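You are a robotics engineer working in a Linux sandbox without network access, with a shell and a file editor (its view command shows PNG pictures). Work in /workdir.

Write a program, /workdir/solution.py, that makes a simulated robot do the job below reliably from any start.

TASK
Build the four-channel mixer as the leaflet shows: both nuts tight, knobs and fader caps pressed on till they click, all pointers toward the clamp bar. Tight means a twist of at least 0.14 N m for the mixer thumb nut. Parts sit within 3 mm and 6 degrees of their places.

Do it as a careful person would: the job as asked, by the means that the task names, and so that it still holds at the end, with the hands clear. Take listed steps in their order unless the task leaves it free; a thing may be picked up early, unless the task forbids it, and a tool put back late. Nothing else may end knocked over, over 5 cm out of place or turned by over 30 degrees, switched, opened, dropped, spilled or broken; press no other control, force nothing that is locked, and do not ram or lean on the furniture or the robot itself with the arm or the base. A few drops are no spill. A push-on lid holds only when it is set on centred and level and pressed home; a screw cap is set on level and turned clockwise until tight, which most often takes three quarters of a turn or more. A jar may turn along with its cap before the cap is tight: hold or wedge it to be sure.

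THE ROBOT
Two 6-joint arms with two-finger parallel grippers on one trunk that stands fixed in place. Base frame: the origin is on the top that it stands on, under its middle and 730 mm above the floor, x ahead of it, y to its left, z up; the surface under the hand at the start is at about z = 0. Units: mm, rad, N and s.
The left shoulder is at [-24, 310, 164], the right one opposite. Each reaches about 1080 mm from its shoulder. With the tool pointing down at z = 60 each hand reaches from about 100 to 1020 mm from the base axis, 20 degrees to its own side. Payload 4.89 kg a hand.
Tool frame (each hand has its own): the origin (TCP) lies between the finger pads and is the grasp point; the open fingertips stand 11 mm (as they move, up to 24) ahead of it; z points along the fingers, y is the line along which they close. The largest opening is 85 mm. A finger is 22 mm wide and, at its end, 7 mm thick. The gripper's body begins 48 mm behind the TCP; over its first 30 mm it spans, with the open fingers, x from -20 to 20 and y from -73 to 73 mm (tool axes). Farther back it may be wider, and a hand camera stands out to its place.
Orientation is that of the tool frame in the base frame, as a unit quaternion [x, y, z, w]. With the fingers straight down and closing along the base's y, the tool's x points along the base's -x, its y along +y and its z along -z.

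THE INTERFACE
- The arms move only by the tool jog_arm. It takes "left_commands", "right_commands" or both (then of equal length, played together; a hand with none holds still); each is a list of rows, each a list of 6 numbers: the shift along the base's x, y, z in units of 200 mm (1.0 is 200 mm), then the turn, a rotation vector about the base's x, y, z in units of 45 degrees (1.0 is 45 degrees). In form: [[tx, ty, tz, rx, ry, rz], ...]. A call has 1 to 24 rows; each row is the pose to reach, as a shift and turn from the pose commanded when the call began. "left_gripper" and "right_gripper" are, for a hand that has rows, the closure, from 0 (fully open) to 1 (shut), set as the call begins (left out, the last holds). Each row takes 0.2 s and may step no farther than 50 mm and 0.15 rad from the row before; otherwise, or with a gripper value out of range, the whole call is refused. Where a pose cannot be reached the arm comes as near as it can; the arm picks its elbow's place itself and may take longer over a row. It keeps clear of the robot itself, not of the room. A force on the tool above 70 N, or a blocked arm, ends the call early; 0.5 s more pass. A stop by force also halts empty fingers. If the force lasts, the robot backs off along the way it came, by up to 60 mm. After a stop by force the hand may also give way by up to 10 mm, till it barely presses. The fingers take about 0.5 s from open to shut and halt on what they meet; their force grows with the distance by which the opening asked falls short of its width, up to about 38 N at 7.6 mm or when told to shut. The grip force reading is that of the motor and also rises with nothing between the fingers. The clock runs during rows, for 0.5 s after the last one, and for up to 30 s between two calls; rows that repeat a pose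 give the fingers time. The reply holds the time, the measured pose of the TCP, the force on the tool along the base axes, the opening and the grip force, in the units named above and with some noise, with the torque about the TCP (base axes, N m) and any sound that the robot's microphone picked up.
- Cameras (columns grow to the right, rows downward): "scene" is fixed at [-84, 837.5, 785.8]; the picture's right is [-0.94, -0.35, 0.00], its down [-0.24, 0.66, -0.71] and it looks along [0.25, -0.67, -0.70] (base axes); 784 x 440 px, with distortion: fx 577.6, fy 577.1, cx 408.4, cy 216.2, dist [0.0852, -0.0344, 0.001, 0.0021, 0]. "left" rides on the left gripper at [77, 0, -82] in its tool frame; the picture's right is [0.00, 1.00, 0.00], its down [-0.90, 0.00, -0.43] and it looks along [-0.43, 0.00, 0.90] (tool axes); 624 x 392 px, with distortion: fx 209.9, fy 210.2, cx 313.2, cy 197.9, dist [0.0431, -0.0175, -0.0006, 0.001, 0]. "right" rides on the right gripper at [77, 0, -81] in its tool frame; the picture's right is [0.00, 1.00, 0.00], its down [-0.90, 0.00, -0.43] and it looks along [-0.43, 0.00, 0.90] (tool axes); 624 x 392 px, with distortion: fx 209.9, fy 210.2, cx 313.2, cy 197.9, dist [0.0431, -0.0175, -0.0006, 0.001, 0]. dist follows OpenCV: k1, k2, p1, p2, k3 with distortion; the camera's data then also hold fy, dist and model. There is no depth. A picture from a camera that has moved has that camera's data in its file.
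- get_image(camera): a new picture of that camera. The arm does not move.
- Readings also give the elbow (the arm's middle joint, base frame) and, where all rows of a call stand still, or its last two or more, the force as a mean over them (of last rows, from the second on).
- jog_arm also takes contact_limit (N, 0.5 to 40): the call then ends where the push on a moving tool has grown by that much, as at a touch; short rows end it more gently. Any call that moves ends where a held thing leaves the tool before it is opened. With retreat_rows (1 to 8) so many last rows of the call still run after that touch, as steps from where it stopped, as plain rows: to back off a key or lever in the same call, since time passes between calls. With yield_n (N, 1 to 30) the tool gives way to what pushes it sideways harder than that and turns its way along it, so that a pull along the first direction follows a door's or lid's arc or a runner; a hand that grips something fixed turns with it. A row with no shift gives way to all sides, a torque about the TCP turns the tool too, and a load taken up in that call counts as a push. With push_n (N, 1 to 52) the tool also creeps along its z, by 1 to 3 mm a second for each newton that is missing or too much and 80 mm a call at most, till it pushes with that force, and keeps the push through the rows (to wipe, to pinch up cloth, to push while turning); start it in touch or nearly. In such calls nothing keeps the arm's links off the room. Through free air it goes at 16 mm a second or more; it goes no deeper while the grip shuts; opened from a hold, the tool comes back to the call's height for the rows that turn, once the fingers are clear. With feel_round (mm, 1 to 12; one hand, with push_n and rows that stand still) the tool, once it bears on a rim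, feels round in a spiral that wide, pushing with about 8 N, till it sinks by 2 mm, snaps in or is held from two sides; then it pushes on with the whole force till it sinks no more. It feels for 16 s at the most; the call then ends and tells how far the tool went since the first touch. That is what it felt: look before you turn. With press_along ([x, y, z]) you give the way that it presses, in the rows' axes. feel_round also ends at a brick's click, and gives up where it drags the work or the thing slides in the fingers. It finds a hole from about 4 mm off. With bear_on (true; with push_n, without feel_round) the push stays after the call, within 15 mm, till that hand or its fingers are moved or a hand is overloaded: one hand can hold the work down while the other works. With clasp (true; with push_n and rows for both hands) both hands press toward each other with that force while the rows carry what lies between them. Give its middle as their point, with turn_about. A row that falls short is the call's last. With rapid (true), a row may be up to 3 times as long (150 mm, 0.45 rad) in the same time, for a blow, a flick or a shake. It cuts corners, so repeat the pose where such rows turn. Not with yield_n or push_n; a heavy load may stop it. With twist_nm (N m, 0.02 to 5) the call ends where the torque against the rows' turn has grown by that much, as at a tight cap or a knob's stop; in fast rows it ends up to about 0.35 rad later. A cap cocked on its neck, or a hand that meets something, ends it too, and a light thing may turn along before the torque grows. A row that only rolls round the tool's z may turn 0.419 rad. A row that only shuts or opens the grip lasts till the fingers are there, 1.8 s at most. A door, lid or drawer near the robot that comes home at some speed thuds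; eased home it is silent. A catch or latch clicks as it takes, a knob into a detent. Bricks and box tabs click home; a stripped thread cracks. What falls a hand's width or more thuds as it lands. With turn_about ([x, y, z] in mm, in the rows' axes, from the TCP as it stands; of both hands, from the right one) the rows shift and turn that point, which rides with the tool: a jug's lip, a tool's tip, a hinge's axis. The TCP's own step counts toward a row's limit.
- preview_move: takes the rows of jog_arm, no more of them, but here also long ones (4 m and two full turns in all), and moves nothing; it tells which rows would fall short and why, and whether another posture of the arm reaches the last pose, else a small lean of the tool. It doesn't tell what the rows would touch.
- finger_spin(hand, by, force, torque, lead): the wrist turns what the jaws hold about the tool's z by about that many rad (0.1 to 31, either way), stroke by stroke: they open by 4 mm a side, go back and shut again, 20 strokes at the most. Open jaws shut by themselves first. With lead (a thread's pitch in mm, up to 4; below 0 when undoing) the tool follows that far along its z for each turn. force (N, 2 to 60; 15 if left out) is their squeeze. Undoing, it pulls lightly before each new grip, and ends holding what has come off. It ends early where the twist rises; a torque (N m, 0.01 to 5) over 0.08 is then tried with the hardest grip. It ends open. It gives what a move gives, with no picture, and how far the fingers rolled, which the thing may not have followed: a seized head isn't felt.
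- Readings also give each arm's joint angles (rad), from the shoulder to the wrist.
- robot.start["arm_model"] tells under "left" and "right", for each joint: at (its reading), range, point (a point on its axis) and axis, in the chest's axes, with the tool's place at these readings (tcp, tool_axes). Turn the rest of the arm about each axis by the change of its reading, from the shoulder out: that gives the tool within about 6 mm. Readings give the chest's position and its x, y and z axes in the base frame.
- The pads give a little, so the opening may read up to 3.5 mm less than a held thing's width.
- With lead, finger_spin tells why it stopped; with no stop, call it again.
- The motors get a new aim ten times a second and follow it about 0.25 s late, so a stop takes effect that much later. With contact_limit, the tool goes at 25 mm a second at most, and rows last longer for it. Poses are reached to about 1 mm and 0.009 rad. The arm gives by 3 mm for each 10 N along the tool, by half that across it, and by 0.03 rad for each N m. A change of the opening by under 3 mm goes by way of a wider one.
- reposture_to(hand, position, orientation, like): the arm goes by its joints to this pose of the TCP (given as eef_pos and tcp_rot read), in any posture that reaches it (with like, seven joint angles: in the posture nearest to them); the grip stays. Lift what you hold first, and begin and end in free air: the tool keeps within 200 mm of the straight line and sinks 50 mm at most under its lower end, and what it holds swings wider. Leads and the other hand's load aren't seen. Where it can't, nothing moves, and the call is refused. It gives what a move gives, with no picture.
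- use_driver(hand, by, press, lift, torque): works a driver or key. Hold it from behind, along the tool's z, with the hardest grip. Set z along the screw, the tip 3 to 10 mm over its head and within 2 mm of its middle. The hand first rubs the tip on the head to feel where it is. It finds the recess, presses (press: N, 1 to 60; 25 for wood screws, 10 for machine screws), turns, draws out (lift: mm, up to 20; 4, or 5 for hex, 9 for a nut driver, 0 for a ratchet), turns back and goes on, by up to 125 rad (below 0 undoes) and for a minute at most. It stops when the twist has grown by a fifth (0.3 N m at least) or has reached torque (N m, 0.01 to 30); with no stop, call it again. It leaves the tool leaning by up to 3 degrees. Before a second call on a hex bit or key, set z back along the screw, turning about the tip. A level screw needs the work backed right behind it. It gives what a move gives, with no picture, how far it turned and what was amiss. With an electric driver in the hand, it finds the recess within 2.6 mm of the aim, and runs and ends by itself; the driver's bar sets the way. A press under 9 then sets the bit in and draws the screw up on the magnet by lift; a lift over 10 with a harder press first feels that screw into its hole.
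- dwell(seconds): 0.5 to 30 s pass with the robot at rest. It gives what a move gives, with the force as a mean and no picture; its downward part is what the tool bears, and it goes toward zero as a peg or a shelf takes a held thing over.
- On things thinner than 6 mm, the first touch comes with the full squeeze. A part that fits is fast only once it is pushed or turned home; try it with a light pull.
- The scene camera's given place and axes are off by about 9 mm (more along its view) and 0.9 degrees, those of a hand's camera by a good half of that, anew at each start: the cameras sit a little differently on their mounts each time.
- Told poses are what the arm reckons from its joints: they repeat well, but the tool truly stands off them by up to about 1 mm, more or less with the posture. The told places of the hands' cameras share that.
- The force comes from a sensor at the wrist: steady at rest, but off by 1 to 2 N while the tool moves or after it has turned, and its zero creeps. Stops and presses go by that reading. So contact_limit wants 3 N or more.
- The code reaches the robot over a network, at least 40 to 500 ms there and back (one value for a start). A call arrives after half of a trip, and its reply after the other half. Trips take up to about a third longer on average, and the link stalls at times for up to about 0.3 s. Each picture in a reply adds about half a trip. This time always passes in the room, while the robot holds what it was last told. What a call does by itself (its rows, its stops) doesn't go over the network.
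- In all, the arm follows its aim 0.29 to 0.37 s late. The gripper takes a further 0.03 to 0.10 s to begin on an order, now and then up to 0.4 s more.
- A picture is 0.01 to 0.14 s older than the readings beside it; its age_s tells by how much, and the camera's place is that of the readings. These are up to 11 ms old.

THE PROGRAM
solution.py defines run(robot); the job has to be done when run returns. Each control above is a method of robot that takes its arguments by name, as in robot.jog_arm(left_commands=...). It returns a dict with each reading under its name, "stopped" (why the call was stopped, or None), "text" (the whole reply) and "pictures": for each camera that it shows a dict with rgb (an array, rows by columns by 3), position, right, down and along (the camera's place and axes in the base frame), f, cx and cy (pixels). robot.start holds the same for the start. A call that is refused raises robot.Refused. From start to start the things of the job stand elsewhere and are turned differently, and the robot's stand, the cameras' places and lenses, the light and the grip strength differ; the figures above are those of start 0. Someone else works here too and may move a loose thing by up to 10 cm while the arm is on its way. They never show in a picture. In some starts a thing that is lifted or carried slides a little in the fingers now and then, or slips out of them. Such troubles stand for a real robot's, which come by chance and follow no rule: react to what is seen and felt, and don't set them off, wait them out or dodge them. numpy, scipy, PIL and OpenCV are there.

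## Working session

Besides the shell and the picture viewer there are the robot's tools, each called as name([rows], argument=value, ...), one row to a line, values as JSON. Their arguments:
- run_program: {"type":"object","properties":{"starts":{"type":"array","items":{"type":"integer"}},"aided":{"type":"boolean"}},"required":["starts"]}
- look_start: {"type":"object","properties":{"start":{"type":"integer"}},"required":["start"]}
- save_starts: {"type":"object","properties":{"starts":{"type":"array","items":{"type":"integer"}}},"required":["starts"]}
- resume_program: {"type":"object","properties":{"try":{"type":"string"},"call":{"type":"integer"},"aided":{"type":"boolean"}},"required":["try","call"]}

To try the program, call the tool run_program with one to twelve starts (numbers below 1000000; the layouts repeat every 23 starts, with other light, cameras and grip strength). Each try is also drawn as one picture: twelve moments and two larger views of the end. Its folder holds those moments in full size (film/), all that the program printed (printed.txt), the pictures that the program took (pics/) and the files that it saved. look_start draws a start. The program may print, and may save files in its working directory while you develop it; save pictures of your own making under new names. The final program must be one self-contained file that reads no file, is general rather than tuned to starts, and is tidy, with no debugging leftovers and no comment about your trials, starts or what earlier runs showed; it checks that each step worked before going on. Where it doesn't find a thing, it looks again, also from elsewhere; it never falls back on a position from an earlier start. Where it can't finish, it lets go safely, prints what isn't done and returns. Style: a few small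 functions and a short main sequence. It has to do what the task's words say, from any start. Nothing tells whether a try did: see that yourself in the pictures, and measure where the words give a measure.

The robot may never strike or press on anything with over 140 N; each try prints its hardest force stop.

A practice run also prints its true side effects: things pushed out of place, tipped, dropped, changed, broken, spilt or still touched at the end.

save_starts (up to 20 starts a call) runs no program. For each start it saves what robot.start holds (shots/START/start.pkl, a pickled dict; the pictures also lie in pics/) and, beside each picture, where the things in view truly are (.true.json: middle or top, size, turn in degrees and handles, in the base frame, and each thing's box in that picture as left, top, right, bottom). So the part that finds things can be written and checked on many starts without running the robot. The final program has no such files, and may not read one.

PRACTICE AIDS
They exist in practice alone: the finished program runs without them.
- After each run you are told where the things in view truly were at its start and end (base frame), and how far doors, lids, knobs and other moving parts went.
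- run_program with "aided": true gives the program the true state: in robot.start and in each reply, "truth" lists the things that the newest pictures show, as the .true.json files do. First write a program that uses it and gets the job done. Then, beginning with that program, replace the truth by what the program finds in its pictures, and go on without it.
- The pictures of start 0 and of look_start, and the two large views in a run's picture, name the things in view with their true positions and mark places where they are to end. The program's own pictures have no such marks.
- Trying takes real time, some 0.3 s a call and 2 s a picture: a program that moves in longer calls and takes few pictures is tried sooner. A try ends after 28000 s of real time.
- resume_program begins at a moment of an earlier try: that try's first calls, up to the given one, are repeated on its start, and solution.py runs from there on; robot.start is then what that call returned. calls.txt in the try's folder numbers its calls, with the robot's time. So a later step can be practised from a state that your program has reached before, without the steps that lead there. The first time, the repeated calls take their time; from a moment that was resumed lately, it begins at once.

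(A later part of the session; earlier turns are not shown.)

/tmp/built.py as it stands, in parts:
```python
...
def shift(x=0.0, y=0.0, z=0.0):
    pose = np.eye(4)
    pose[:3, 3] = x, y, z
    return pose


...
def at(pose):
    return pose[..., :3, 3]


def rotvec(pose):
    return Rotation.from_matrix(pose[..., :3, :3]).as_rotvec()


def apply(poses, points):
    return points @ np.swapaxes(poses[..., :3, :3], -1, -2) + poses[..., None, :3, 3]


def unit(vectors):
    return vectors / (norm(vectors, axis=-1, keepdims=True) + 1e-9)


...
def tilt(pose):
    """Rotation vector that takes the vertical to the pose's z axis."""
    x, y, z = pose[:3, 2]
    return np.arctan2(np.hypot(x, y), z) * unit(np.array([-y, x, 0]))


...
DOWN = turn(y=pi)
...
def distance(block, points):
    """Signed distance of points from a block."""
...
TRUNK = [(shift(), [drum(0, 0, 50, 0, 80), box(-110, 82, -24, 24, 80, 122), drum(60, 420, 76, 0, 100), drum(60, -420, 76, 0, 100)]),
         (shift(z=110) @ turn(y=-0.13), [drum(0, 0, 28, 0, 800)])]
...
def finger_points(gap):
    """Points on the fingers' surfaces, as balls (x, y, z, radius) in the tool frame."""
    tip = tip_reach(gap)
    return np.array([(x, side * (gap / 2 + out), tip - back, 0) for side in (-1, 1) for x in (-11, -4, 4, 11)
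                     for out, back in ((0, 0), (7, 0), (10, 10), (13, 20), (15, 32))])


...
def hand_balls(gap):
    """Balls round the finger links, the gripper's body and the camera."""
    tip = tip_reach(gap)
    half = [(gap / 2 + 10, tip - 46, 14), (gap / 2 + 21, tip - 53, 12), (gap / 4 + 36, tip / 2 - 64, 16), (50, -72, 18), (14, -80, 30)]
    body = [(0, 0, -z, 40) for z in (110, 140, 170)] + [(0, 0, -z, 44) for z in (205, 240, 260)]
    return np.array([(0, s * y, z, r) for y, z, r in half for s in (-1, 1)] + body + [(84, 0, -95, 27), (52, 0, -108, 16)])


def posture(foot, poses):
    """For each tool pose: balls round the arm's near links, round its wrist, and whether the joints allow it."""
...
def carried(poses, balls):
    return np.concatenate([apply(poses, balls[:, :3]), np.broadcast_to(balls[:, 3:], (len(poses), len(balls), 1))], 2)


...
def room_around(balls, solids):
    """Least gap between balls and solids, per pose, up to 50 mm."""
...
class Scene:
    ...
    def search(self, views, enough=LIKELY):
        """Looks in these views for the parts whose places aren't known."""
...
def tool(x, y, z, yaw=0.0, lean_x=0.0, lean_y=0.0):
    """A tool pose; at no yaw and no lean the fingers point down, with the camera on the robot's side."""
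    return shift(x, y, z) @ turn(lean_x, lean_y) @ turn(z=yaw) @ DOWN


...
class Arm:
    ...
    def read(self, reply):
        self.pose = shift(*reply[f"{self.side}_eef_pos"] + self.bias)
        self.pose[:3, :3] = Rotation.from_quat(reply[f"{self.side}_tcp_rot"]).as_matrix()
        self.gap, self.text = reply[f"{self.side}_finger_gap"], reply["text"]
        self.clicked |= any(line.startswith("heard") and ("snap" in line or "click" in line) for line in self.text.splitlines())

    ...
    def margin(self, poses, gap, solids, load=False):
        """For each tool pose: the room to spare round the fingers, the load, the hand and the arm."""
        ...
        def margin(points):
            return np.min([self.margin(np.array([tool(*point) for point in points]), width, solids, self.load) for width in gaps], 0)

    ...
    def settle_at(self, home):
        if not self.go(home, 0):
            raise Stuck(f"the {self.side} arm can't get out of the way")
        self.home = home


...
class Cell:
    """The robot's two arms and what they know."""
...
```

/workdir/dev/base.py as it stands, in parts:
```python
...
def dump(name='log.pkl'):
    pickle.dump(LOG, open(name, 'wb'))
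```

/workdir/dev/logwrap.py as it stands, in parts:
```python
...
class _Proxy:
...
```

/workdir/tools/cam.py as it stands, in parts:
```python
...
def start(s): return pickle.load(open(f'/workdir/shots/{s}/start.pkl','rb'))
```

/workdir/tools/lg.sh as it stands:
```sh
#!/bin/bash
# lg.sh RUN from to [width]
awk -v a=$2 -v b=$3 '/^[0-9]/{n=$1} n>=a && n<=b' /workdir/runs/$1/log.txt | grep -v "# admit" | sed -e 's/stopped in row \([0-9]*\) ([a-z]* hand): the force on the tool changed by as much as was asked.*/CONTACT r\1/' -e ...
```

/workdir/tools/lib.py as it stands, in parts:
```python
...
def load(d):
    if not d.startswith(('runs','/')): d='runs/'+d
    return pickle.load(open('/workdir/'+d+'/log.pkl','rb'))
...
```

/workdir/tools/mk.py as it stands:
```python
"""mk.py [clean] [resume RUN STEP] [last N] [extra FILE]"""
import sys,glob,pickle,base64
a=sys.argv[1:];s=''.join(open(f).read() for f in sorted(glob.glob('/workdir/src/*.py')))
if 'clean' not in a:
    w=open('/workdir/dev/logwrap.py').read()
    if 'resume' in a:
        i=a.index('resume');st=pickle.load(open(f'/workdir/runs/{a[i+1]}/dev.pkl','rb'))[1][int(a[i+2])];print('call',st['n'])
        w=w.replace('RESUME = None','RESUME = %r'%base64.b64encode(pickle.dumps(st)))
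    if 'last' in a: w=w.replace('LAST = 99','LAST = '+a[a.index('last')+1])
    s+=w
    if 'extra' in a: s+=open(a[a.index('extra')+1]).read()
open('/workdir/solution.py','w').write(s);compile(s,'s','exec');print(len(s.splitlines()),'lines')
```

```bash
cd /workdir; tools/lg.sh 015_start7 254 296 220 | grep -v "g=31.0"
```

```text
255 706s l screw_on twist_nm=0.15 g=19.0 n=17 [352.7 126.9 92.7 y-131 t0] gap 21.2 F [3.9, 3.0, -10.5] Tz -0.13 
257 715s l screw_on twist_nm=0.15 g=19.0 n=17 [352.5 126.7 92.3 y-131 t0] gap 21.6 F [4.1, 3.1, -10.4] Tz -0.13 
259 724s l screw_on twist_nm=0.15 g=19.0 n=17 [353.1 127.9 91.3 y-131 t0] gap 21.6 F [8.1, 4.1, -10.8] Tz -0.13 
261 734s l screw_on twist_nm=0.15 g=19.0 n=17 [352.4 127.1 91.0 y-131 t0] gap 21.2 F [4.4, 3.2, -10.5] Tz -0.13 
263 743s l screw_on twist_nm=0.15 g=19.0 n=17 [352.4 127.1 90.2 y-131 t0] gap 21.6 F [3.6, 2.9, -10.4] Tz -0.14 
265 753s l screw_on twist_nm=0.15 g=19.0 n=17 [352.6 127.4 89.5 y-131 t0] gap 22.1 F [4.9, 2.9, -10.2] Tz -0.13 
267 762s l screw_on twist_nm=0.15 g=19.0 n=17 [353.0 127.9 89.2 y-131 t0] gap 21.2 F [4.7, 5.6, -10.7] Tz -0.13 
269 772s l screw_on twist_nm=0.15 g=19.0 n=17 [352.4 127.4 88.6 y-131 t0] gap 21.6 F [4.4, 3.4, -10.8] Tz -0.09 
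271 781s l screw_on twist_nm=0.15 g=19.0 n=17 [352.5 127.8 88.7 y-131 t0] gap 22.1 F [4.5, 5.6, -11.0] Tz -0.08 
273 792s l screw_on twist_nm=0.15 g=19.0 n=17 [352.5 128.0 88.7 y-131 t0] gap 22.1 F [5.0, 5.5, -10.5] Tz -0.06 
274 806s l screw_on hand=left by=4 force=20 torque=0.24 lead=0.8 [352.0 128.0 88.0 y-102 t0] gap 33.6 F [3.8, 5.2, -10.1] Tz -0.13 fingers rolled: 0.454 | strokes: 2 | stopped: the twist at the wrist rose to the torque a
   # screw_on OK 
275 807s l let_go g=39.6 n=2 [352.0 128.0 88.1 y-102 t0] gap 39.7 F [3.8, 5.4, -9.9] Tz -0.12 
276 808s l let_go n=2 [351.6 128.1 123.9 y-102 t0] gap 39.7 F [3.8, 5.1, -10.3] Tz -0.14 
277 PIC left 
   # follow_case True 292.9 32.2 -0.11 
   # sits_right OK E(0.1 1.1 -0.0 y-7.1 T0) 
   # build_in OK 
=== STEP 7 red knob call 277 t 808.3
   # plan red knob [353.5 -399.0 8.5 y-177 t0] s0.74 E(0.5 -1.0 -0.5 y1.7 T0) right w15.2 o27.2 c0.5 [353.5 -399.0 31.4 y-20 t0] -> place 
278 812s l fetch>go>go g=0.0 n=8 [329.1 432.1 249.6 y0 t0] gap 0.0 F [1.6, 2.7, -5.5] Tz -0.07 
279 814s r fetch>go g=27.2 n=5 [352.7 -399.2 67.3 y-20 t0] gap 26.9 F [-0.2, 0.3, -4.3] Tz -0.14 
280 PIC right fetch
   # review red knob [353.5 -399.0 8.5 y-177 t0] s0.74 E(0.5 -1.0 -0.5 y1.7 T0) -> True missing [] 
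281 815s r fetch n=1 [354.4 -399.1 53.1 y-21 t0] gap 26.9 F [-0.1, 0.2, -4.7] Tz -0.16 
282 817s r fetch cl=8 n=2 [354.1 -399.3 31.2 y-21 t0] gap 26.9 F [0.3, 0.2, 0.2] Tz 0.01 
283 818s r fetch g=0.0 n=1 [354.1 -399.3 31.1 y-21 t0] gap 15.1 F [0.5, 0.1, 0.1] Tz 0.0 
284 820s r fetch n=2 [353.8 -399.0 67.4 y-21 t0] gap 15.1 F [0.3, 0.1, -1.1] Tz 0.0 
   # fetch OK 
285 826s r line_up>go n=24 [325.3 88.9 165.1 y158 t0] gap 15.1 F [0.2, 0.1, 4.9] Tz 0.16 
286 827s r line_up>go n=3 [325.5 89.0 105.7 y157 t0] gap 15.1 F [0.0, 0.6, 5.0] Tz 0.18 
287 PIC right line_up
   # measure_hold True [-0.4   0.06 23.03] [-0.   0.   0.7] [325.4 89.1 83.0 y-1 t0] E(-0.6 1.1 0.0 y0.3 T0) 
   # follow_case True 292.5 32.4 -0.23 
288 829s r line_up n=1 [324.8 89.5 98.8 y158 t0] gap 15.1 F [-0.5, -0.1, 5.2] Tz 0.18 
   # line_up [325.1 89.1 86.0 y158 t0] 
289 831s r press_on cl=4 n=1 [323.8 89.6 85.9 y158 t0] gap 15.1 F [0.3, 0.8, 0.8] Tz 0.03 heard: snap | CONTACT r1
290 832s r press_on push_n=12 n=3 [323.9 89.5 85.9 y158 t0] gap 15.1 F [-4.1, 1.7, 12.6] Tz 0.02 
   # press_on OK 
291 834s r let_go g=21.1 n=2 [323.9 89.5 85.9 y158 t0] gap 21.2 F [0.1, 0.1, 0.2] Tz 0.01 
292 836s r let_go n=2 [324.5 88.7 116.8 y158 t0] gap 21.2 F [0.1, 0.3, -0.6] Tz -0.02 
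293 PIC right 
   # follow_case True 292.6 32.6 -0.20 
   # sits_right OK E(0.8 0.4 -0.0 y0.8 T0) 
   # build_in OK 
294 839s r go>go g=0.0 n=10 [329.7 -367.3 249.7 y-0 t0] gap 0.0 F [0.5, 0.4, -4.5] Tz -0.15 
295 840s l go n=2 [329.0 432.2 249.7 y0 t0] gap 0.0 F [2.1, 2.9, -5.6] Tz -0.07 
296 842s r go n=2 [329.7 -367.2 249.6 y-0 t0] gap 0.0 F [0.2, 0.4, -4.7] Tz -0.13 
```

```bash
cd /workdir; cat > dev/x_prev.py <<'EOF'

def run(robot):
    cell=Cell(_Proxy(robot));rng=np.random.default_rng(int(abs(robot.start['left_eef_pos'][1]*10)));out=[];t0=time.time()
    for a in cell.arms: a.settle_at(tool(320,at(a.aim)[1],260))
    cell.arms[1].settle_at(tool(330,-430,260));cell.arms[0].settle_at(tool(330,430,260))
    for it in range(130):
        a=cell.arms[it%2];s=np.sign(a.foot[1]);poses=[];yaw0=rng.uniform(-2.2,2.2);L=0
        while len(poses)<18:
            az=rng.uniform(-1.6,0.7)*s;z=rng.choice([rng.uniform(20,110),rng.uniform(20,250)]);l=rng.choice([0,rng.uniform(0,.6),rng.uniform(0,1.1)]);d=rng.uniform(0,7)
            if poses: az=np.clip((az0+rng.normal()*.2)*s,-1.6,.7)*s
            az0=az;o=(np.clip(yaw0+rng.normal()*.4,-3,3),l*np.cos(d),l*np.sin(d))
            if it%8<6:
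                u=np.array([np.cos(az),np.sin(az)]);T=[tool(*(a.foot[:2]+r*u),z,*o) for r in np.arange(560,60,-10)]
            else:
                y=rng.uniform(-150,300)*s;T=[tool(x,y,z,*o) for x in np.arange(400,-100,-10)]
            m=a.margin(np.array(T),0,TRUNK);i=np.flatnonzero(m<45)
            if not len(i) or i[0]<5 or i[0]>40:
                if rng.random()<.02: yaw0=rng.uniform(-2.2,2.2)
                continue
            A,B=T[i[0]-5],T[min(i[0]+9,len(T)-1)];L+=norm(at(A)-at(poses[-1] if poses else a.aim))+280
            if L>3800: break
            poses+=[A,B,A]
        rows=np.array(poses)
        try: r=robot.preview_move(**{a.side+'_commands':np.c_[(at(rows)-at(a.aim))/200,rotvec(rows@inv(a.aim))/(pi/4)].tolist()})
        except robot.Refused as e: r={'text':'REFUSED '+str(e)}
        out.append((a.side,rows,r))
        if time.time()-t0>240: break
    pickle.dump(out,open('prev.pkl','wb'));print(len(out),time.time()-t0,out[0][2])
EOF
python tools/mk.py extra dev/x_prev.py
```

```text
1390 lines
```

run_program(starts=[3,7], aided=true)

```text
start 3: the program ran to its end; ended at 26 s after 134 calls; force stops 0; side effects: none; picture: runs/016_start3/film.png
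truly, at the start (base frame, mm): red channel strip middle [293.0, 331.0, 35.0], turned -88.0 degrees; yellow channel strip middle [462.0, -36.0, 26.0], turned 173.0 degrees; green channel strip middle [208.0, 479.0, 26.0], turned 75.0 degrees; blue channel strip middle [293.0, 263.0, 35.0], turned -92.0 degrees; clamp bar middle [144.0, -285.0, 11.0], turned 168.0 degrees; mixer thumb nut middle [362.0, -436.0, 7.0], turned -176.0 degrees; mixer thumb nut middle [411.0, -149.0, 7.0], turned -16.0 degrees; red mixer knob middle [438.0, -208.0, 9.0], turned 160.0 degrees; red mixer knob middle [322.0, -227.0, 18.0], turned -121.0 degrees; yellow mixer knob middle [475.0, -223.0, 9.0], turned -32.0 degrees; yellow mixer knob middle [95.0, -91.0, 9.0], turned -89.0 degrees; green mixer knob middle [395.0, -348.0, 18.0], turned 98.0 degrees; green mixer knob middle [289.0, -405.0, 9.0], turned 72.0 degrees; blue mixer knob middle [174.0, -164.0, 9.0], turned 125.0 degrees; blue mixer knob middle [141.0, 114.0, 9.0], turned -129.0 degrees; fader cap middle [125.0, -233.0, 7.0], turned -82.0 degrees
truly, at the end (base frame, mm): red channel strip middle [293.0, 331.0, 35.0], turned -88.0 degrees; yellow channel strip middle [462.0, -36.0, 26.0], turned 173.0 degrees; green channel strip middle [208.0, 479.0, 26.0], turned 75.0 degrees; blue channel strip middle [293.0, 263.0, 35.0], turned -92.0 degrees; clamp bar middle [144.0, -285.0, 11.0], turned 168.0 degrees; mixer thumb nut middle [362.0, -436.0, 7.0], turned -176.0 degrees; mixer thumb nut middle [411.0, -149.0, 7.0], turned -16.0 degrees; red mixer knob middle [438.0, -208.0, 9.0], turned 160.0 degrees; red mixer knob middle [322.0, -227.0, 18.0], turned -121.0 degrees; yellow mixer knob middle [475.0, -223.0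, 9.0], turned -32.0 degrees; green mixer knob middle [395.0, -348.0, 18.0], turned 98.0 degrees; green mixer knob middle [289.0, -405.0, 9.0], turned 72.0 degrees; blue mixer knob middle [174.0, -164.0, 9.0], turned 125.0 degrees; blue mixer knob middle [141.0, 114.0, 9.0], turned -129.0 degrees; fader cap middle [262.0, -367.0, 16.0], turned -92.0 degrees; fader cap middle [472.0, -135.0, 7.0], turned 24.0 degrees
, 'left hand would fall short': "row 2, 3, 5, 6, 8, 9, 11, 12, 14, 15, 17, 18 (row 2: the arm would meet the robot's body; short by 118.0 mm and 0.0 rad; another posture of the arm reaches the last pose)", 'truth': [{'name': 'red channel strip', 'centre': [293.0, 331.0, 35.0], 'size': [37.0, 134.0, 52.0], 'yaw': -88.0, 'tilt': 0, 'foot_top_z': [9.0, 61.0]}, {'name': 'yellow channel strip', 'centre': [462.0, -36.0, 26.0], 'size': [37.0, 134.0, 52.0], 'yaw': 173.0, 'tilt': 0, 'foot_top_z': [0.0, 52.0]}, {'name': 'green channel strip', 'centre': [208.0, 479.0, 26.0], 'size': [37.0, 134.0, 52.0], 'yaw': 75.0, 'tilt': 0, 'foot_top_z': [0.0, 52.0]}, {'name': 'blue channel strip', 'centre': [293.0, 263.0, 35.0], 'size': [37.0, 134.0, 52.0], 'yaw': -92.0, 'tilt': 0, 'foot_top_z': [9.0, 61.0]}, {'name': 'clamp bar', 'centre': [144.0, -285.0, 11.0], 'size': [220.0, 16.0, 10.0], 'yaw': 168.0, 'tilt': 3, 'foot_top_z': [0.0, 23.0]}, {'name': 'mixer thumb nut', 'centre': [362.0, -436.0, 7.0], 'size': [22.0, 22.0, 14.0], 'yaw': -176.0, 'tilt': 0, 'foot_top_z': [0.0, 14.0]}, {'name': 'mixer thumb nut', 'centre': [411.0, -149.0, 7.0], 'size': [22.0, 22.0, 14.0], 'yaw': -16.0, 'tilt': 0, 'foot_top_z': [0.0, 14.0]}, {'name': 'red mixer knob', 'centre': [438.0, -208.0, 9.0], 'size': [16.0, 16.0, 17.0], 'yaw': 160.0, 'tilt': 0, 'foot_top_z': [0.0, 17.0]}, {'name': 'red mixer knob',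 'centre': [322.0, -227.0, 18.0], 'size': [16.0, 16.0, 17.0], 'yaw': -121.0, 'tilt': 0, 'foot_top_z': [9.0, 26.0]}, {'name': 'yellow mixer knob', 'centre': [475.0, -223.0, 9.0], 'size': [16.0, 16.0, 17.0], 'yaw': -32.0, 'tilt': 0, 'foot_top_z': [0.0, 17.0]}, {'name': 'yellow mixer knob', 'centre': [95.0, -91.0, 9.0], 'size': [16.0, 16.0, 17.0], 'yaw': -89.0, 'tilt': 0, 'foot_top_z': [0.0, 17.0]}, {'name': 'green mixer knob', 'centre': [395.0, -348.0, 18.0], 'size': [16.0, 16.0, 17.0], 'yaw': 98.0, 'tilt': 0, 'foot_top_z': [9.0, 26.0]}, {'name': 'green mixer knob', 'centre': [289.0, -405.0, 9.0], 'size': [16.0, 16.0, 17.0], 'yaw': 72.0, 'tilt': 0, 'foot_top_z': [0.0, 17.0]}, {'name': 'blue mixer knob', 'centre': [174.0, -164.0, 9.0], 'size': [16.0, 16.0, 17.0], 'yaw': 125.0, 'tilt': 0, 'foot_top_z': [0.0, 17.0]}, {'name': 'blue mixer knob', 'centre': [141.0, 114.0, 9.0], 'size': [16.0, 16.0, 17.0], 'yaw': -129.0, 'tilt': 0, 'foot_top_z': [0.0, 17.0]}, {'name': 'fader cap', 'centre': [125.0, -233.0, 7.0], 'size': [12.0, 20.0, 14.0], 'yaw': -82.0, 'tilt': 0, 'foot_top_z': [0.0, 14.0]}], 'pictures': {}}

start 7: the program ran to its end; ended at 47 s after 134 calls; force stops 0; side effects: none; picture: runs/016_start7/film.png
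truly, at the start (base frame, mm): red channel strip middle [293.0, 331.0, 35.0], turned -88.0 degrees; yellow channel strip middle [144.0, 206.0, 26.0], turned 160.0 degrees; green channel strip middle [325.0, 468.0, 31.0], turned -20.0 degrees; blue channel strip middle [293.0, 263.0, 35.0], turned -92.0 degrees; clamp bar middle [223.0, -392.0, 12.0], turned 85.0 degrees; mixer thumb nut middle [447.0, -266.0, 7.0], turned -97.0 degrees; mixer thumb nut middle [484.0, -95.0, 7.0], turned -6.0 degrees; red mixer knob middle [406.0, -148.0, 9.0], turned -179.0 degrees; red mixer knob middle [353.0, -398.0, 9.0], turned 91.0 degrees; yellow mixer knob middle [486.0, -348.0, 9.0], turned 115.0 degrees; yellow mixer knob middle [354.0, -272.0, 18.0], turned -5.0 degrees; green mixer knob middle [147.0, -136.0, 9.0], turned -30.0 degrees; green mixer knob middle [113.0, -22.0, 9.0], turned 78.0 degrees; blue mixer knob middle [434.0, -74.0, 9.0], turned -102.0 degrees; blue mixer knob middle [317.0, -318.0, 18.0], turned 79.0 degrees; fader cap middle [270.0, -419.0, 7.0], turned 31.0 degrees
truly, at the end (base frame, mm): red channel strip middle [293.0, 331.0, 35.0], turned -88.0 degrees; yellow channel strip middle [144.0, 206.0, 26.0], turned 160.0 degrees; green channel strip middle [325.0, 468.0, 31.0], turned -20.0 degrees; blue channel strip middle [293.0, 263.0, 35.0], turned -92.0 degrees; clamp bar middle [223.0, -392.0, 12.0], turned 85.0 degrees; mixer thumb nut middle [447.0, -266.0, 7.0], turned -97.0 degrees; mixer thumb nut middle [484.0, -95.0, 7.0], turned -6.0 degrees; red mixer knob middle [406.0, -148.0, 9.0], turned -179.0 degrees; red mixer knob middle [353.0, -398.0, 9.0], turned 91.0 degrees; yellow mixer knob middle [486.0, -348.0, 9.0], turned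 115.0 degrees; yellow mixer knob middle [354.0, -272.0, 18.0], turned -5.0 degrees; green mixer knob middle [147.0, -136.0, 9.0], turned -30.0 degrees; green mixer knob middle [113.0, -22.0, 9.0], turned 78.0 degrees; blue mixer knob middle [434.0, -74.0, 9.0], turned -102.0 degrees; blue mixer knob middle [317.0, -318.0, 18.0], turned 79.0 degrees; fader cap middle [270.0, -419.0, 7.0], turned 31.0 degrees
e last pose)", 'left hand would fall short': "row 2, 3, 5, 6, 8, 9, 11, 12, 17, 18 (row 2: the arm would meet the robot's body; short by 74.0 mm and 0.0 rad; another posture of the arm reaches the last pose)", 'truth': [{'name': 'red channel strip', 'centre': [293.0, 331.0, 35.0], 'size': [37.0, 134.0, 52.0], 'yaw': -88.0, 'tilt': 0, 'foot_top_z': [9.0, 61.0]}, {'name': 'yellow channel strip', 'centre': [144.0, 206.0, 26.0], 'size': [37.0, 134.0, 52.0], 'yaw': 160.0, 'tilt': 0, 'foot_top_z': [0.0, 52.0]}, {'name': 'green channel strip', 'centre': [325.0, 468.0, 31.0], 'size': [37.0, 134.0, 52.0], 'yaw': -20.0, 'tilt': 6, 'foot_top_z': [-2.0, 65.0]}, {'name': 'blue channel strip', 'centre': [293.0, 263.0, 35.0], 'size': [37.0, 134.0, 52.0], 'yaw': -92.0, 'tilt': 0, 'foot_top_z': [9.0, 61.0]}, {'name': 'clamp bar', 'centre': [223.0, -392.0, 12.0], 'size': [220.0, 16.0, 10.0], 'yaw': 85.0, 'tilt': 4, 'foot_top_z': [0.0, 25.0]}, {'name': 'mixer thumb nut', 'centre': [447.0, -266.0, 7.0], 'size': [22.0, 22.0, 14.0], 'yaw': -97.0, 'tilt': 0, 'foot_top_z': [0.0, 14.0]}, {'name': 'mixer thumb nut', 'centre': [484.0, -95.0, 7.0], 'size': [22.0, 22.0, 14.0], 'yaw': -6.0, 'tilt': 0, 'foot_top_z': [0.0, 14.0]}, {'name': 'red mixer knob', 'centre': [406.0, -148.0, 9.0], 'size': [16.0, 16.0, 17.0], 'yaw': -179.0, 'tilt': 0, 'foot_top_z': [0.0, 17.0]}, {'name': 'red mixer knob', 'centre':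 [353.0, -398.0, 9.0], 'size': [16.0, 16.0, 17.0], 'yaw': 91.0, 'tilt': 0, 'foot_top_z': [0.0, 17.0]}, {'name': 'yellow mixer knob', 'centre': [486.0, -348.0, 9.0], 'size': [16.0, 16.0, 17.0], 'yaw': 115.0, 'tilt': 0, 'foot_top_z': [0.0, 17.0]}, {'name': 'yellow mixer knob', 'centre': [354.0, -272.0, 18.0], 'size': [16.0, 16.0, 17.0], 'yaw': -5.0, 'tilt': 0, 'foot_top_z': [9.0, 26.0]}, {'name': 'green mixer knob', 'centre': [147.0, -136.0, 9.0], 'size': [16.0, 16.0, 17.0], 'yaw': -30.0, 'tilt': 0, 'foot_top_z': [0.0, 17.0]}, {'name': 'green mixer knob', 'centre': [113.0, -22.0, 9.0], 'size': [16.0, 16.0, 17.0], 'yaw': 78.0, 'tilt': 0, 'foot_top_z': [0.0, 17.0]}, {'name': 'blue mixer knob', 'centre': [434.0, -74.0, 9.0], 'size': [16.0, 16.0, 17.0], 'yaw': -102.0, 'tilt': 0, 'foot_top_z': [0.0, 17.0]}, {'name': 'blue mixer knob', 'centre': [317.0, -318.0, 18.0], 'size': [16.0, 16.0, 17.0], 'yaw': 79.0, 'tilt': 0, 'foot_top_z': [9.0, 26.0]}, {'name': 'fader cap', 'centre': [270.0, -419.0, 7.0], 'size': [12.0, 20.0, 14.0], 'yaw': 31.0, 'tilt': 0, 'foot_top_z': [0.0, 14.0]}], 'pictures': {}}
```

```bash
cd /workdir; cat > /tmp/t.py <<'EOF'
exec(open('/workdir/tools/lib.py').read())
B=[];why=Counter()
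for d in('016_start3','016_start7'):
  for side,rows,r in pickle.load(open(f'runs/{d}/prev.pkl','rb')):
    m=re.search(r'\(row (\d+): ([^;]*); short by ([\d.]+) mm and ([\d.]+) rad',r['text'])
    if not m: why[r['text'][:40]]+=1;continue
    i=int(m[1])-1;why[m[2],i%3]+=1
    if i%3==1 and 'body' in m[2]:
      P=shift(*float(m[3])*unit(at(rows[i-1])-at(rows[i])))@rows[i];B.append((side,P,float(m[3])))
print(why);pickle.dump(B,open('dev/bound.pkl','wb'))
R=[]
for side,P,sh in B:
  foot=np.array([60,420 if side=='left' else -420,0]);near,far,al=posture(foot,P[None]);hand=carried(P[None],hand_balls(0));tips=carried(P[None],finger_points(0))
  o={}
  for n,b in(('hand',hand),('tips',tips),('far',far),('near',near[:,6:])):
    for k,(T,bl) in enumerate([(T,[x]) for T,bl in TRUNK for x in bl]):
      d=distance(bl[0],apply(inv(T),b[0,:,:3]))-b[0,:,3];o[n,'T%d'%min(k,2) if k<4 else 'mast']=(d.min(),d.argmin(),0)
    if n in('hand','tips'):
      D=norm(b[0,:,None,:3]-near[0,:,:3],axis=2)-b[0,:,None,3]-near[0,:,3];o[n,'arm']=(D.min(),*np.unravel_index(D.argmin(),D.shape))
  k=min(o,key=lambda k:o[k][0]);R.append((k,o[k],al[0],sh))
for k in sorted({r[0] for r in R}):
  print(k,' '.join('%.0f(%d,%d)%s'%(*r[1],'' if r[2] else '!') for r in sorted((r for r in R if r[0]==k),key=lambda r:(r[1][1],r[1][0]))))
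EOF
python /tmp/t.py; python -c "
import pickle,numpy as np
s=pickle.load(open('/workdir/shots/0/start.pkl','rb'));print(s['arm_model']['left'])"
```

```text
Counter({("the arm would meet the robot's body", 1): 236, ('the arm would meet the other arm', 1): 12, ('joint 6 at its end (1 is at the shoulder)', 1): 8, ("the arm would meet the robot's body", 0): 2, ("the arm can't take that pose from this posture", 1): 1, 'every row is in reach': 1})
('far', 'mast') -40(4,0) -36(4,0)
('hand', 'T1') 11(2,0) -22(3,0) 62(6,0) 80(6,0) -38(7,0) -34(7,0) -17(16,0)
('hand', 'arm') 66(4,5)! 92(4,3) 123(5,3) 105(6,3) 106(6,2) 113(6,2) 118(6,3) 102(7,3) 104(7,3) 108(7,3) 119(7,2) 120(7,2) 122(13,21) 134(14,21) 135(14,21)! 72(15,21) 95(15,21) 133(15,21)! 86(16,3) 87(16,3) 88(16,3) 88(16,3) 89(16,2) 90(16,21) 91(16,3) 92(16,3) 98(16,1) 99(16,2) 100(16,21)! 101(16,21)! 104(16,3) 104(16,2) 105(16,2) 106(16,3) 107(16,21)! 109(16,21) 109(16,21)! 110(16,21) 112(16,2) 119(16,2) 127(16,5)
('hand', 'mast') -29(6,0) -32(7,0) -28(14,0) -32(15,0) -29(15,0) -30(16,0) -29(16,0) -29(16,0) -28(16,0) -25(16,0)
('near', 'T1') 74(5,0)! 29(7,0)!
('near', 'T2') 12(0,0) 13(0,0) 13(0,0) 18(0,0) 18(0,0) 18(0,0) 19(0,0) 19(0,0) 20(0,0) 20(0,0) 23(0,0) 23(0,0) 23(0,0) 23(0,0) 24(0,0) 24(0,0) 24(0,0) 24(0,0) 25(0,0) 25(0,0) 25(0,0) 25(0,0) 25(0,0) 25(0,0) 25(0,0) 25(0,0) 26(0,0) 26(0,0) 26(0,0) 26(0,0) 26(0,0) 26(0,0) 27(0,0) 27(0,0) 27(0,0) 27(0,0) 28(0,0) 28(0,0) 28(0,0) 28(0,0) 28(0,0) 29(0,0) 29(0,0) 29(0,0) 29(0,0) 29(0,0) 29(0,0) 29(0,0) 29(0,0) 29(0,0) 30(0,0) 30(0,0) 30(0,0) 31(0,0) 31(0,0) 31(0,0) 31(0,0) 31(0,0) 31(0,0) 31(0,0) 31(0,0) 31(0,0) 31(0,0) 32(0,0)! 32(0,0) 32(0,0)! 32(0,0) 32(0,0) 32(0,0) 32(0,0)! 32(0,0) 32(0,0)! 32(0,0)! 32(0,0) 32(0,0) 32(0,0) 32(0,0)! 33(0,0) 33(0,0) 33(0,0) 33(0,0)! 34(0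,0) 34(0,0) 34(0,0)!
('near', 'mast') -39(7,0)! -29(7,0) -24(7,0)! -20(7,0) -19(7,0) -19(7,0) -16(7,0)! -16(7,0) -10(7,0) -10(7,0) -9(7,0) -4(7,0)! -2(7,0) -1(7,0) 4(7,0) 5(7,0)! 10(7,0) 15(7,0) 18(7,0) 19(7,0) 25(7,0) 26(7,0) 30(7,0) 32(7,0)! 35(7,0)! 35(7,0) 38(7,0) 38(7,0) 44(7,0) 53(7,0) 69(7,0) 70(7,0) 71(7,0) 76(7,0) 86(7,0) 112(7,0) 122(7,0) -8(8,0) 6(8,0) 9(8,0) 12(8,0) 15(8,0)! 16(8,0) 16(8,0) 22(8,0) 22(8,0) 27(8,0) 31(8,0) 57(8,0) -6(9,0) -3(9,0)! 7(9,0)! 25(9,0) 32(9,0) 104(9,0)
('tips', 'T0') -10(16,0)
('tips', 'arm') -28(1,3) 26(1,3) 26(1,3) 103(1,3) 9(16,3) 20(16,2) 46(16,2) 47(16,2) 74(16,3) 81(16,1) 89(16,3) 94(16,1) 95(16,3) 96(16,3) 111(16,3) 114(16,3) 118(16,3) -13(21,3) 41(21,3) 51(21,2) 79(21,2) 80(21,3) 84(21,3) 88(21,3) 95(21,3) 103(21,3) 91(31,3) 124(31,3) 49(36,2) 62(36,3) 88(36,1) 96(36,3) 97(36,7) 101(36,3)
{'at': [0.65328, 0.074, 0.0, 1.69262, 1.76784, 1.57097, 0.65293], 'range': [[-2.96706, 2.96706], [-1.65806, 1.95477], [0.0, 0.0], [0.03491, 2.86234], [-1.15192, 4.76475], [-2.96706, 2.96706], [-3.05433, 3.05433]], 'point': [[60.0, 420.0, 0.0], [-23.9, 310.4, 0.0], [-23.9, 310.4, 0.0], [80.7, 395.3, 423.9], [386.1, 161.7, 347.6], [308.9, 60.8, 347.6], [388.4, 0.0, 247.7]], 'axis': [[0.0, 0.0, -1.0], [0.6077, 0.7941, 0.0], [0.0, 0.0, 0.0], [0.6077, 0.7941, 0.0], [-0.6077, -0.7941, 0.0], [0.7941, -0.6077, 0.0013], [-0.0011, 0.0007, 1.0]], 'slides': [False, False, False, False, False, False, False], 'tcp': [388.6, -0.1, 105.7], 'tool_axes': [[-1.0, 0.0003, -0.0011], [0.0003, 1.0, -0.0007], [0.0011, -0.0007, -1.0]]}
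```

```bash
cd /workdir; sed -i 's/else -420,0\])/else -420,163.8])/' /tmp/t.py; python /tmp/t.py
```

```text
Counter({("the arm would meet the robot's body", 1): 236, ('the arm would meet the other arm', 1): 12, ('joint 6 at its end (1 is at the shoulder)', 1): 8, ("the arm would meet the robot's body", 0): 2, ("the arm can't take that pose from this posture", 1): 1, 'every row is in reach': 1})
('far', 'T2') 80(0,0) 83(0,0)
('far', 'mast') -40(4,0) -36(4,0)
('hand', 'T1') 11(2,0) -22(3,0) 80(6,0) -38(7,0) -34(7,0) -17(16,0)
('hand', 'arm') 24(4,3) 27(4,3) 23(5,3) 24(5,3) 25(5,3) 9(6,1) 18(6,2) 20(6,2) 21(6,3) 21(6,2)! 21(6,2) 21(6,3) 22(6,3) 23(6,3) 23(6,2) 23(6,3) 23(6,3) 24(6,3) 25(6,3) 26(6,3) 26(6,3)! 26(6,3) 29(6,3) 30(6,3) 31(6,3) 35(6,3) 48(6,3) 60(6,2) 66(6,3) 66(6,3) 84(6,3) 89(6,2) 96(6,2) 96(6,3) 97(6,3) 100(6,3) 109(6,2) 113(6,3) 8(7,2) 20(7,3) 20(7,3) 21(7,3) 22(7,3) 22(7,3)! 23(7,3) 23(7,3) 23(7,3) 24(7,3) 24(7,2) 24(7,3) 25(7,3) 25(7,3) 25(7,3) 25(7,3) 26(7,3) 26(7,3) 26(7,3) 26(7,3)! 27(7,3) 27(7,3) 27(7,3) 27(7,3) 56(7,2) 62(7,3) 64(7,2) 66(7,3) 74(7,3) 76(7,2) 85(7,3) 97(10,3) 90(11,3)! 97(11,3) 113(11,3) 113(11,3) 16(15,7) 17(15,7) 33(15,7) 45(15,21) 51(15,21) 75(15,21) 78(15,21) 82(15,21) 105(15,21) 112(15,21) -11(16,2) -6(16,1) -4(16,1) -3(16,1) 0(16,2) 0(16,2) 1(16,2) 3(16,2) 3(16,2) 5(16,3) 5(16,2) 5(16,2) 6(16,3) 6(16,3) 6(16,3) 6(16,3) 6(16,3) 7(16,3) 7(16,2) 7(16,2) 7(16,3) 8(16,3) 8(16,2) 8(16,3) 8(16,2) 8(16,2) 9(16,3) 9(16,3) 9(16,3) 9(16,3) 9(16,3) 9(16,2) 9(16,2) 10(16,3) 10(16,2) 10(16,3) 10(16,2) 10(16,3) 11(16,3) 11(16,3) 11(16,2) 11(16,3) 11(16,3) 11(16,3) 12(16,3) 12(16,2) 13(16,3) 14(16,2)! 14(16,3) 15(16,3) 15(16,3) 15(16,2)! 15(16,3) 15(16,3) 18(16,3) 21(16,1) 21(16,3) 21(16,2) 22(16,3) 23(16,2) 23(16,1) 23(16,3) 24(16,2) 27(16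,2) 35(16,3) 38(16,2) 40(16,3) 44(16,2) 45(16,3) 46(16,3) 54(16,1) 54(16,3) 55(16,1) 58(16,3) 62(16,1) 74(16,3) 78(16,2) 78(16,2) 80(16,2) 87(16,21) 90(16,3) 102(16,3)
('hand', 'mast') -29(6,0) -32(7,0) -28(14,0) -32(15,0) -29(15,0) -30(16,0) -29(16,0) -29(16,0) -28(16,0) -25(16,0)
('near', 'mast') -40(7,0)! -32(7,0)! -30(7,0)! -30(7,0) -23(7,0) -20(7,0) -19(7,0)! -15(7,0) -8(7,0) -1(7,0) -1(7,0) 2(7,0) 7(7,0) 14(7,0) 16(7,0) 92(7,0)! -15(8,0) -11(8,0) -9(8,0) -9(8,0) -8(8,0)! -7(8,0) -4(8,0) 0(8,0) 8(8,0) -9(9,0)! -4(9,0) 11(9,0) 12(9,0)! 15(9,0)
('tips', 'T0') -10(16,0)
('tips', 'arm') 26(1,3)! 22(6,3) 20(16,3) 24(16,3)! 24(16,3) 25(16,3)! 26(16,3)! 27(16,3)! 27(17,3)! 28(18,3)! 24(21,3)! 25(21,3)! 27(21,3)! 18(36,3) 21(36,3) 24(36,3) 25(36,3)! 26(36,3)! 22(37,3)
```

```bash
cd /workdir; cat > /tmp/t.py <<'EOF'
exec(open('/workdir/tools/lib.py').read())
B=pickle.load(open('dev/bound.pkl','rb'))
def md(a,b):
  D=norm(a[0,:,None,:3]-b[0,:,:3],axis=2)-a[0,:,None,3]-b[0,:,3];return (int(D.min()),*map(int,np.unravel_index(D.argmin(),D.shape)))
R=[]
for side,P,sh in B:
  foot=np.array([60,420 if side=='left' else -420,163.8]);near,far,al=posture(foot,P[None]);hand=carried(P[None],np.r_[hand_balls(0),finger_points(0)])
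  hand[:,16,3]-=12
  h=md(hand,near);mast=min(room_around(x,TRUNK[1:])[0] for x in(hand,far,near))
  if h[0]>29 and mast>0 and al[0]:
    R.append((md(far,near[:,:13]),md(far[:,3:],near[:,13:]),h,int(norm(far[0,0,:3]-foot)),int(mast),at(P).round(),np.degrees(tilt(P@DOWN))[:2].round(),side[0],sh))
for r in sorted(R,key=lambda r:r[0]): print(*r)
EOF
python /tmp/t.py
```

```text
(21, 4, 5) (64, 0, 8) (91, 15, 21) 147 50 [100. -25.  49.] [40. 23.] r 60.0
(24, 4, 5) (63, 1, 8) (105, 15, 21) 150 50 [ 348. -266.   49.] [ 12. -14.] r 118.0
(24, 4, 5) (64, 0, 8) (102, 15, 21) 150 50 [182. 131.  46.] [-10. -14.] l 114.0
(25, 4, 5) (64, 0, 8) (95, 13, 21) 150 50 [317. 377.  24.] [ 42. -16.] l 111.0
(26, 4, 5) (63, 1, 8) (85, 16, 3) 152 50 [ 386. -343.   42.] [ 19. -16.] r 115.0
(26, 4, 5) (62, 1, 8) (108, 6, 2) 152 50 [284. 273.  56.] [  5. -11.] l 124.0
(26, 4, 5) (63, 1, 8) (89, 16, 2) 152 50 [319. 298.  55.] [  7. -14.] l 117.0
(27, 4, 3) (56, 2, 8) (50, 15, 21) 147 50 [498. 468.  64.] [ -1. -49.] l 101.0
(27, 4, 5) (64, 0, 8) (81, 15, 21) 151 50 [ 392. -614.   75.] [-21. -24.] r 115.0
(27, 4, 5) (64, 0, 8) (86, 15, 21) 151 50 [ 399. -359.   32.] [-12. -22.] r 115.0
(27, 4, 5) (62, 1, 8) (112, 15, 21) 152 50 [317. 566.  39.] [  2. -11.] l 95.0
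(27, 4, 5) (62, 1, 8) (109, 15, 21) 153 50 [ 304. -188.   77.] [ 23. -11.] r 127.0
(27, 4, 5) (64, 0, 8) (78, 15, 21) 151 50 [ 489. -409.   93.] [ 21. -45.] r 109.0
(28, 4, 3) (54, 2, 8) (45, 15, 21) 147 50 [205.  -4.  62.] [-58.   0.] l 95.0
(28, 4, 5) (62, 1, 8) (113, 11, 3) 153 50 [ 287. -580.   38.] [-2. -7.] r 118.0
(28, 4, 5) (62, 1, 8) (65, 16, 1) 153 50 [174. 227.  24.] [12. -8.] l 114.0
(28, 4, 5) (61, 1, 8) (97, 6, 3) 153 50 [ 296. -333.   25.] [-0.  0.] r 112.0
(28, 4, 5) (64, 0, 8) (92, 13, 21) 152 50 [ 362. -409.   57.] [-38. -19.] r 112.0
(28, 4, 5) (62, 1, 8) (70, 16, 3) 152 50 [300. 239.  21.] [-19.  -0.] l 121.0
(28, 4, 5) (61, 1, 8) (58, 16, 3) 153 50 [287. 529.  25.] [ 0. -0.] l 112.0
(29, 4, 3) (64, 0, 8) (74, 15, 21) 152 50 [ 350. -132.  106.] [ 24. -32.] r 120.0
(29, 4, 5) (61, 1, 8) (89, 6, 2) 154 50 [274. 417.  34.] [16.  7.] l 114.0
(29, 4, 5) (61, 1, 8) (91, 16, 2) 153 50 [ 206. -177.   36.] [13.  4.] r 123.0
(29, 4, 5) (62, 1, 8) (66, 16, 3) 153 50 [ 362. -363.   67.] [  9. -15.] r 117.0
(29, 4, 5) (61, 1, 8) (96, 11, 3) 153 50 [ 301. -430.   38.] [0. 0.] r 121.0
(29, 4, 5) (61, 1, 8) (50, 16, 2) 152 50 [ 132. -192.   39.] [ 0. -0.] r 112.0
(29, 4, 5) (61, 1, 8) (96, 6, 3) 154 50 [235. 176.  41.] [-19.   3.] l 125.0
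(29, 4, 5) (61, 1, 8) (84, 7, 3) 153 50 [250. 267.  35.] [ 0. -0.] l 130.0
(29, 4, 5) (61, 1, 8) (100, 7, 2) 153 50 [310. 425.  28.] [ 0. -0.] l 120.0
(29, 4, 5) (61, 1, 8) (51, 16, 3) 153 50 [266. 233.  34.] [-13.   1.] l 99.0
(29, 4, 5) (61, 1, 8) (55, 16, 2) 153 50 [186. 207.  30.] [-0. -0.] l 108.0
(29, 4, 5) (62, 1, 8) (112, 11, 3) 154 50 [ 312. -456.   22.] [0. 0.] r 115.0
(29, 4, 5) (61, 1, 8) (84, 6, 3) 153 50 [ 175. -204.   34.] [-0. -0.] r 115.0
(29, 4, 5) (61, 1, 8) (74, 7, 3) 153 50 [215. 240.  41.] [ 0. -0.] l 118.0
(29, 4, 5) (62, 1, 8) (113, 6, 3) 154 50 [ 344. -346.   94.] [ -5. -19.] r 124.0
(30, 4, 5) (60, 1, 8) (74, 16, 1) 153 50 [ 294. -406.   45.] [ 0. -0.] r 124.0
(30, 4, 5) (61, 1, 8) (96, 10, 3) 154 50 [170. 206.  39.] [0. 0.] l 121.0
(30, 4, 5) (61, 1, 8) (95, 6, 2) 154 50 [206. 217.  29.] [-0.  0.] l 120.0
(30, 4, 5) (61, 1, 8) (75, 7, 2) 154 50 [273. 432.  65.] [20.  3.] l 124.0
(30, 4, 5) (61, 1, 8) (57, 16, 3) 154 50 [260. 542.  21.] [-2.  4.] l 104.0
(30, 4, 5) (60, 1, 8) (33, 16, 3) 153 50 [258. 311.  45.] [3. 0.] l 86.0
(30, 4, 5) (61, 1, 8) (89, 16, 2) 154 50 [ 193. -166.   36.] [17.  9.] r 127.0
(30, 4, 5) (61, 1, 8) (100, 6, 3) 154 50 [ 230. -241.   33.] [-0.  0.] r 117.0
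(31, 4, 5) (60, 1, 8) (66, 6, 3) 154 50 [206. 223.  51.] [-4.  0.] l 125.0
(31, 4, 5) (60, 1, 8) (61, 7, 3) 154 50 [ 271. -389.   53.] [-7.  2.] r 123.0
(31, 4, 5) (60, 1, 8) (30, 16, 3) 154 50 [207. 241.  48.] [-0. -0.] l 77.0
(31, 4, 5) (61, 1, 8) (47, 16, 3) 154 50 [307. 271.  79.] [-11. -11.] l 99.0
(31, 4, 5) (60, 1, 8) (66, 7, 3) 154 50 [281. 346.  47.] [0. 0.] l 123.0
(31, 4, 5) (60, 1, 8) (64, 7, 2) 154 50 [ 229. -306.   35.] [-9.  4.] r 124.0
(33, 4, 5) (60, 1, 8) (66, 6, 3) 155 50 [336. 308.  98.] [-16. -17.] l 118.0
(33, 4, 5) (59, 1, 8) (30, 6, 3) 153 50 [221. 513.  24.] [-20.  -3.] l 96.0
(33, 4, 5) (60, 1, 8) (38, 16, 2) 155 50 [ 161. -225.   58.] [ 0. -0.] r 89.0
(33, 4, 5) (60, 1, 8) (66, 16, 1) 156 50 [ 286. -398.   71.] [-9. -3.] r 117.0
(33, 4, 5) (60, 1, 8) (34, 16, 2) 156 46 [286. 521.  80.] [ 7. -6.] l 88.0
(34, 4, 5) (60, 1, 8) (59, 6, 2) 156 50 [239. 537.  63.] [-0. -0.] l 104.0
(34, 4, 5) (59, 1, 8) (36, 16, 2) 155 50 [255. 505.  59.] [-2. -1.] l 93.0
(34, 4, 5) (60, 1, 8) (56, 7, 2) 156 50 [218. 257.  82.] [ 2. -8.] l 117.0
(34, 4, 5) (59, 1, 8) (35, 16, 1) 155 50 [ 189. -254.   65.] [ 0. -0.] r 90.0
(34, 4, 5) (60, 1, 8) (47, 6, 3) 155 50 [ 158. -229.   61.] [-0.  0.] r 105.0
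(35, 4, 5) (60, 1, 8) (57, 6, 3) 156 15 [314. 558. 110.] [  5. -24.] l 89.0
(36, 4, 5) (59, 1, 8) (31, 6, 3) 156 50 [155. 235.  67.] [-0.  0.] l 95.0
(37, 4, 5) (59, 1, 8) (32, 7, 3) 157 50 [ 242. -248.   94.] [15. -7.] r 82.0
(37, 4, 5) (59, 1, 8) (35, 6, 3) 156 50 [ 152. -247.   72.] [-0.  0.] r 102.0
(41, 4, 5) (59, 1, 8) (44, 10, 3) 161 8 [246. 489.  76.] [-0.  0.] l 79.0
(58, 5, 6) (49, 2, 8) (33, 15, 7) 178 50 [467. 223.  33.] [-15. -52.] l 102.0
(129, 4, 6) (61, 1, 8) (115, 15, 21) 270 26 [60. 20. 21.] [-13.  37.] l 20.0
(169, 4, 7) (62, 1, 8) (117, 15, 21) 322 7 [99.  4. 27.] [ 2. -3.] l 19.0
(179, 4, 7) (62, 1, 8) (112, 15, 21) 336 7 [ 76. -44.  33.] [-6.  2.] l 16.0
(227, 4, 8) (60, 1, 8) (125, 15, 21) 411 15 [ 67. -36.  22.] [12.  9.] l 7.0
```

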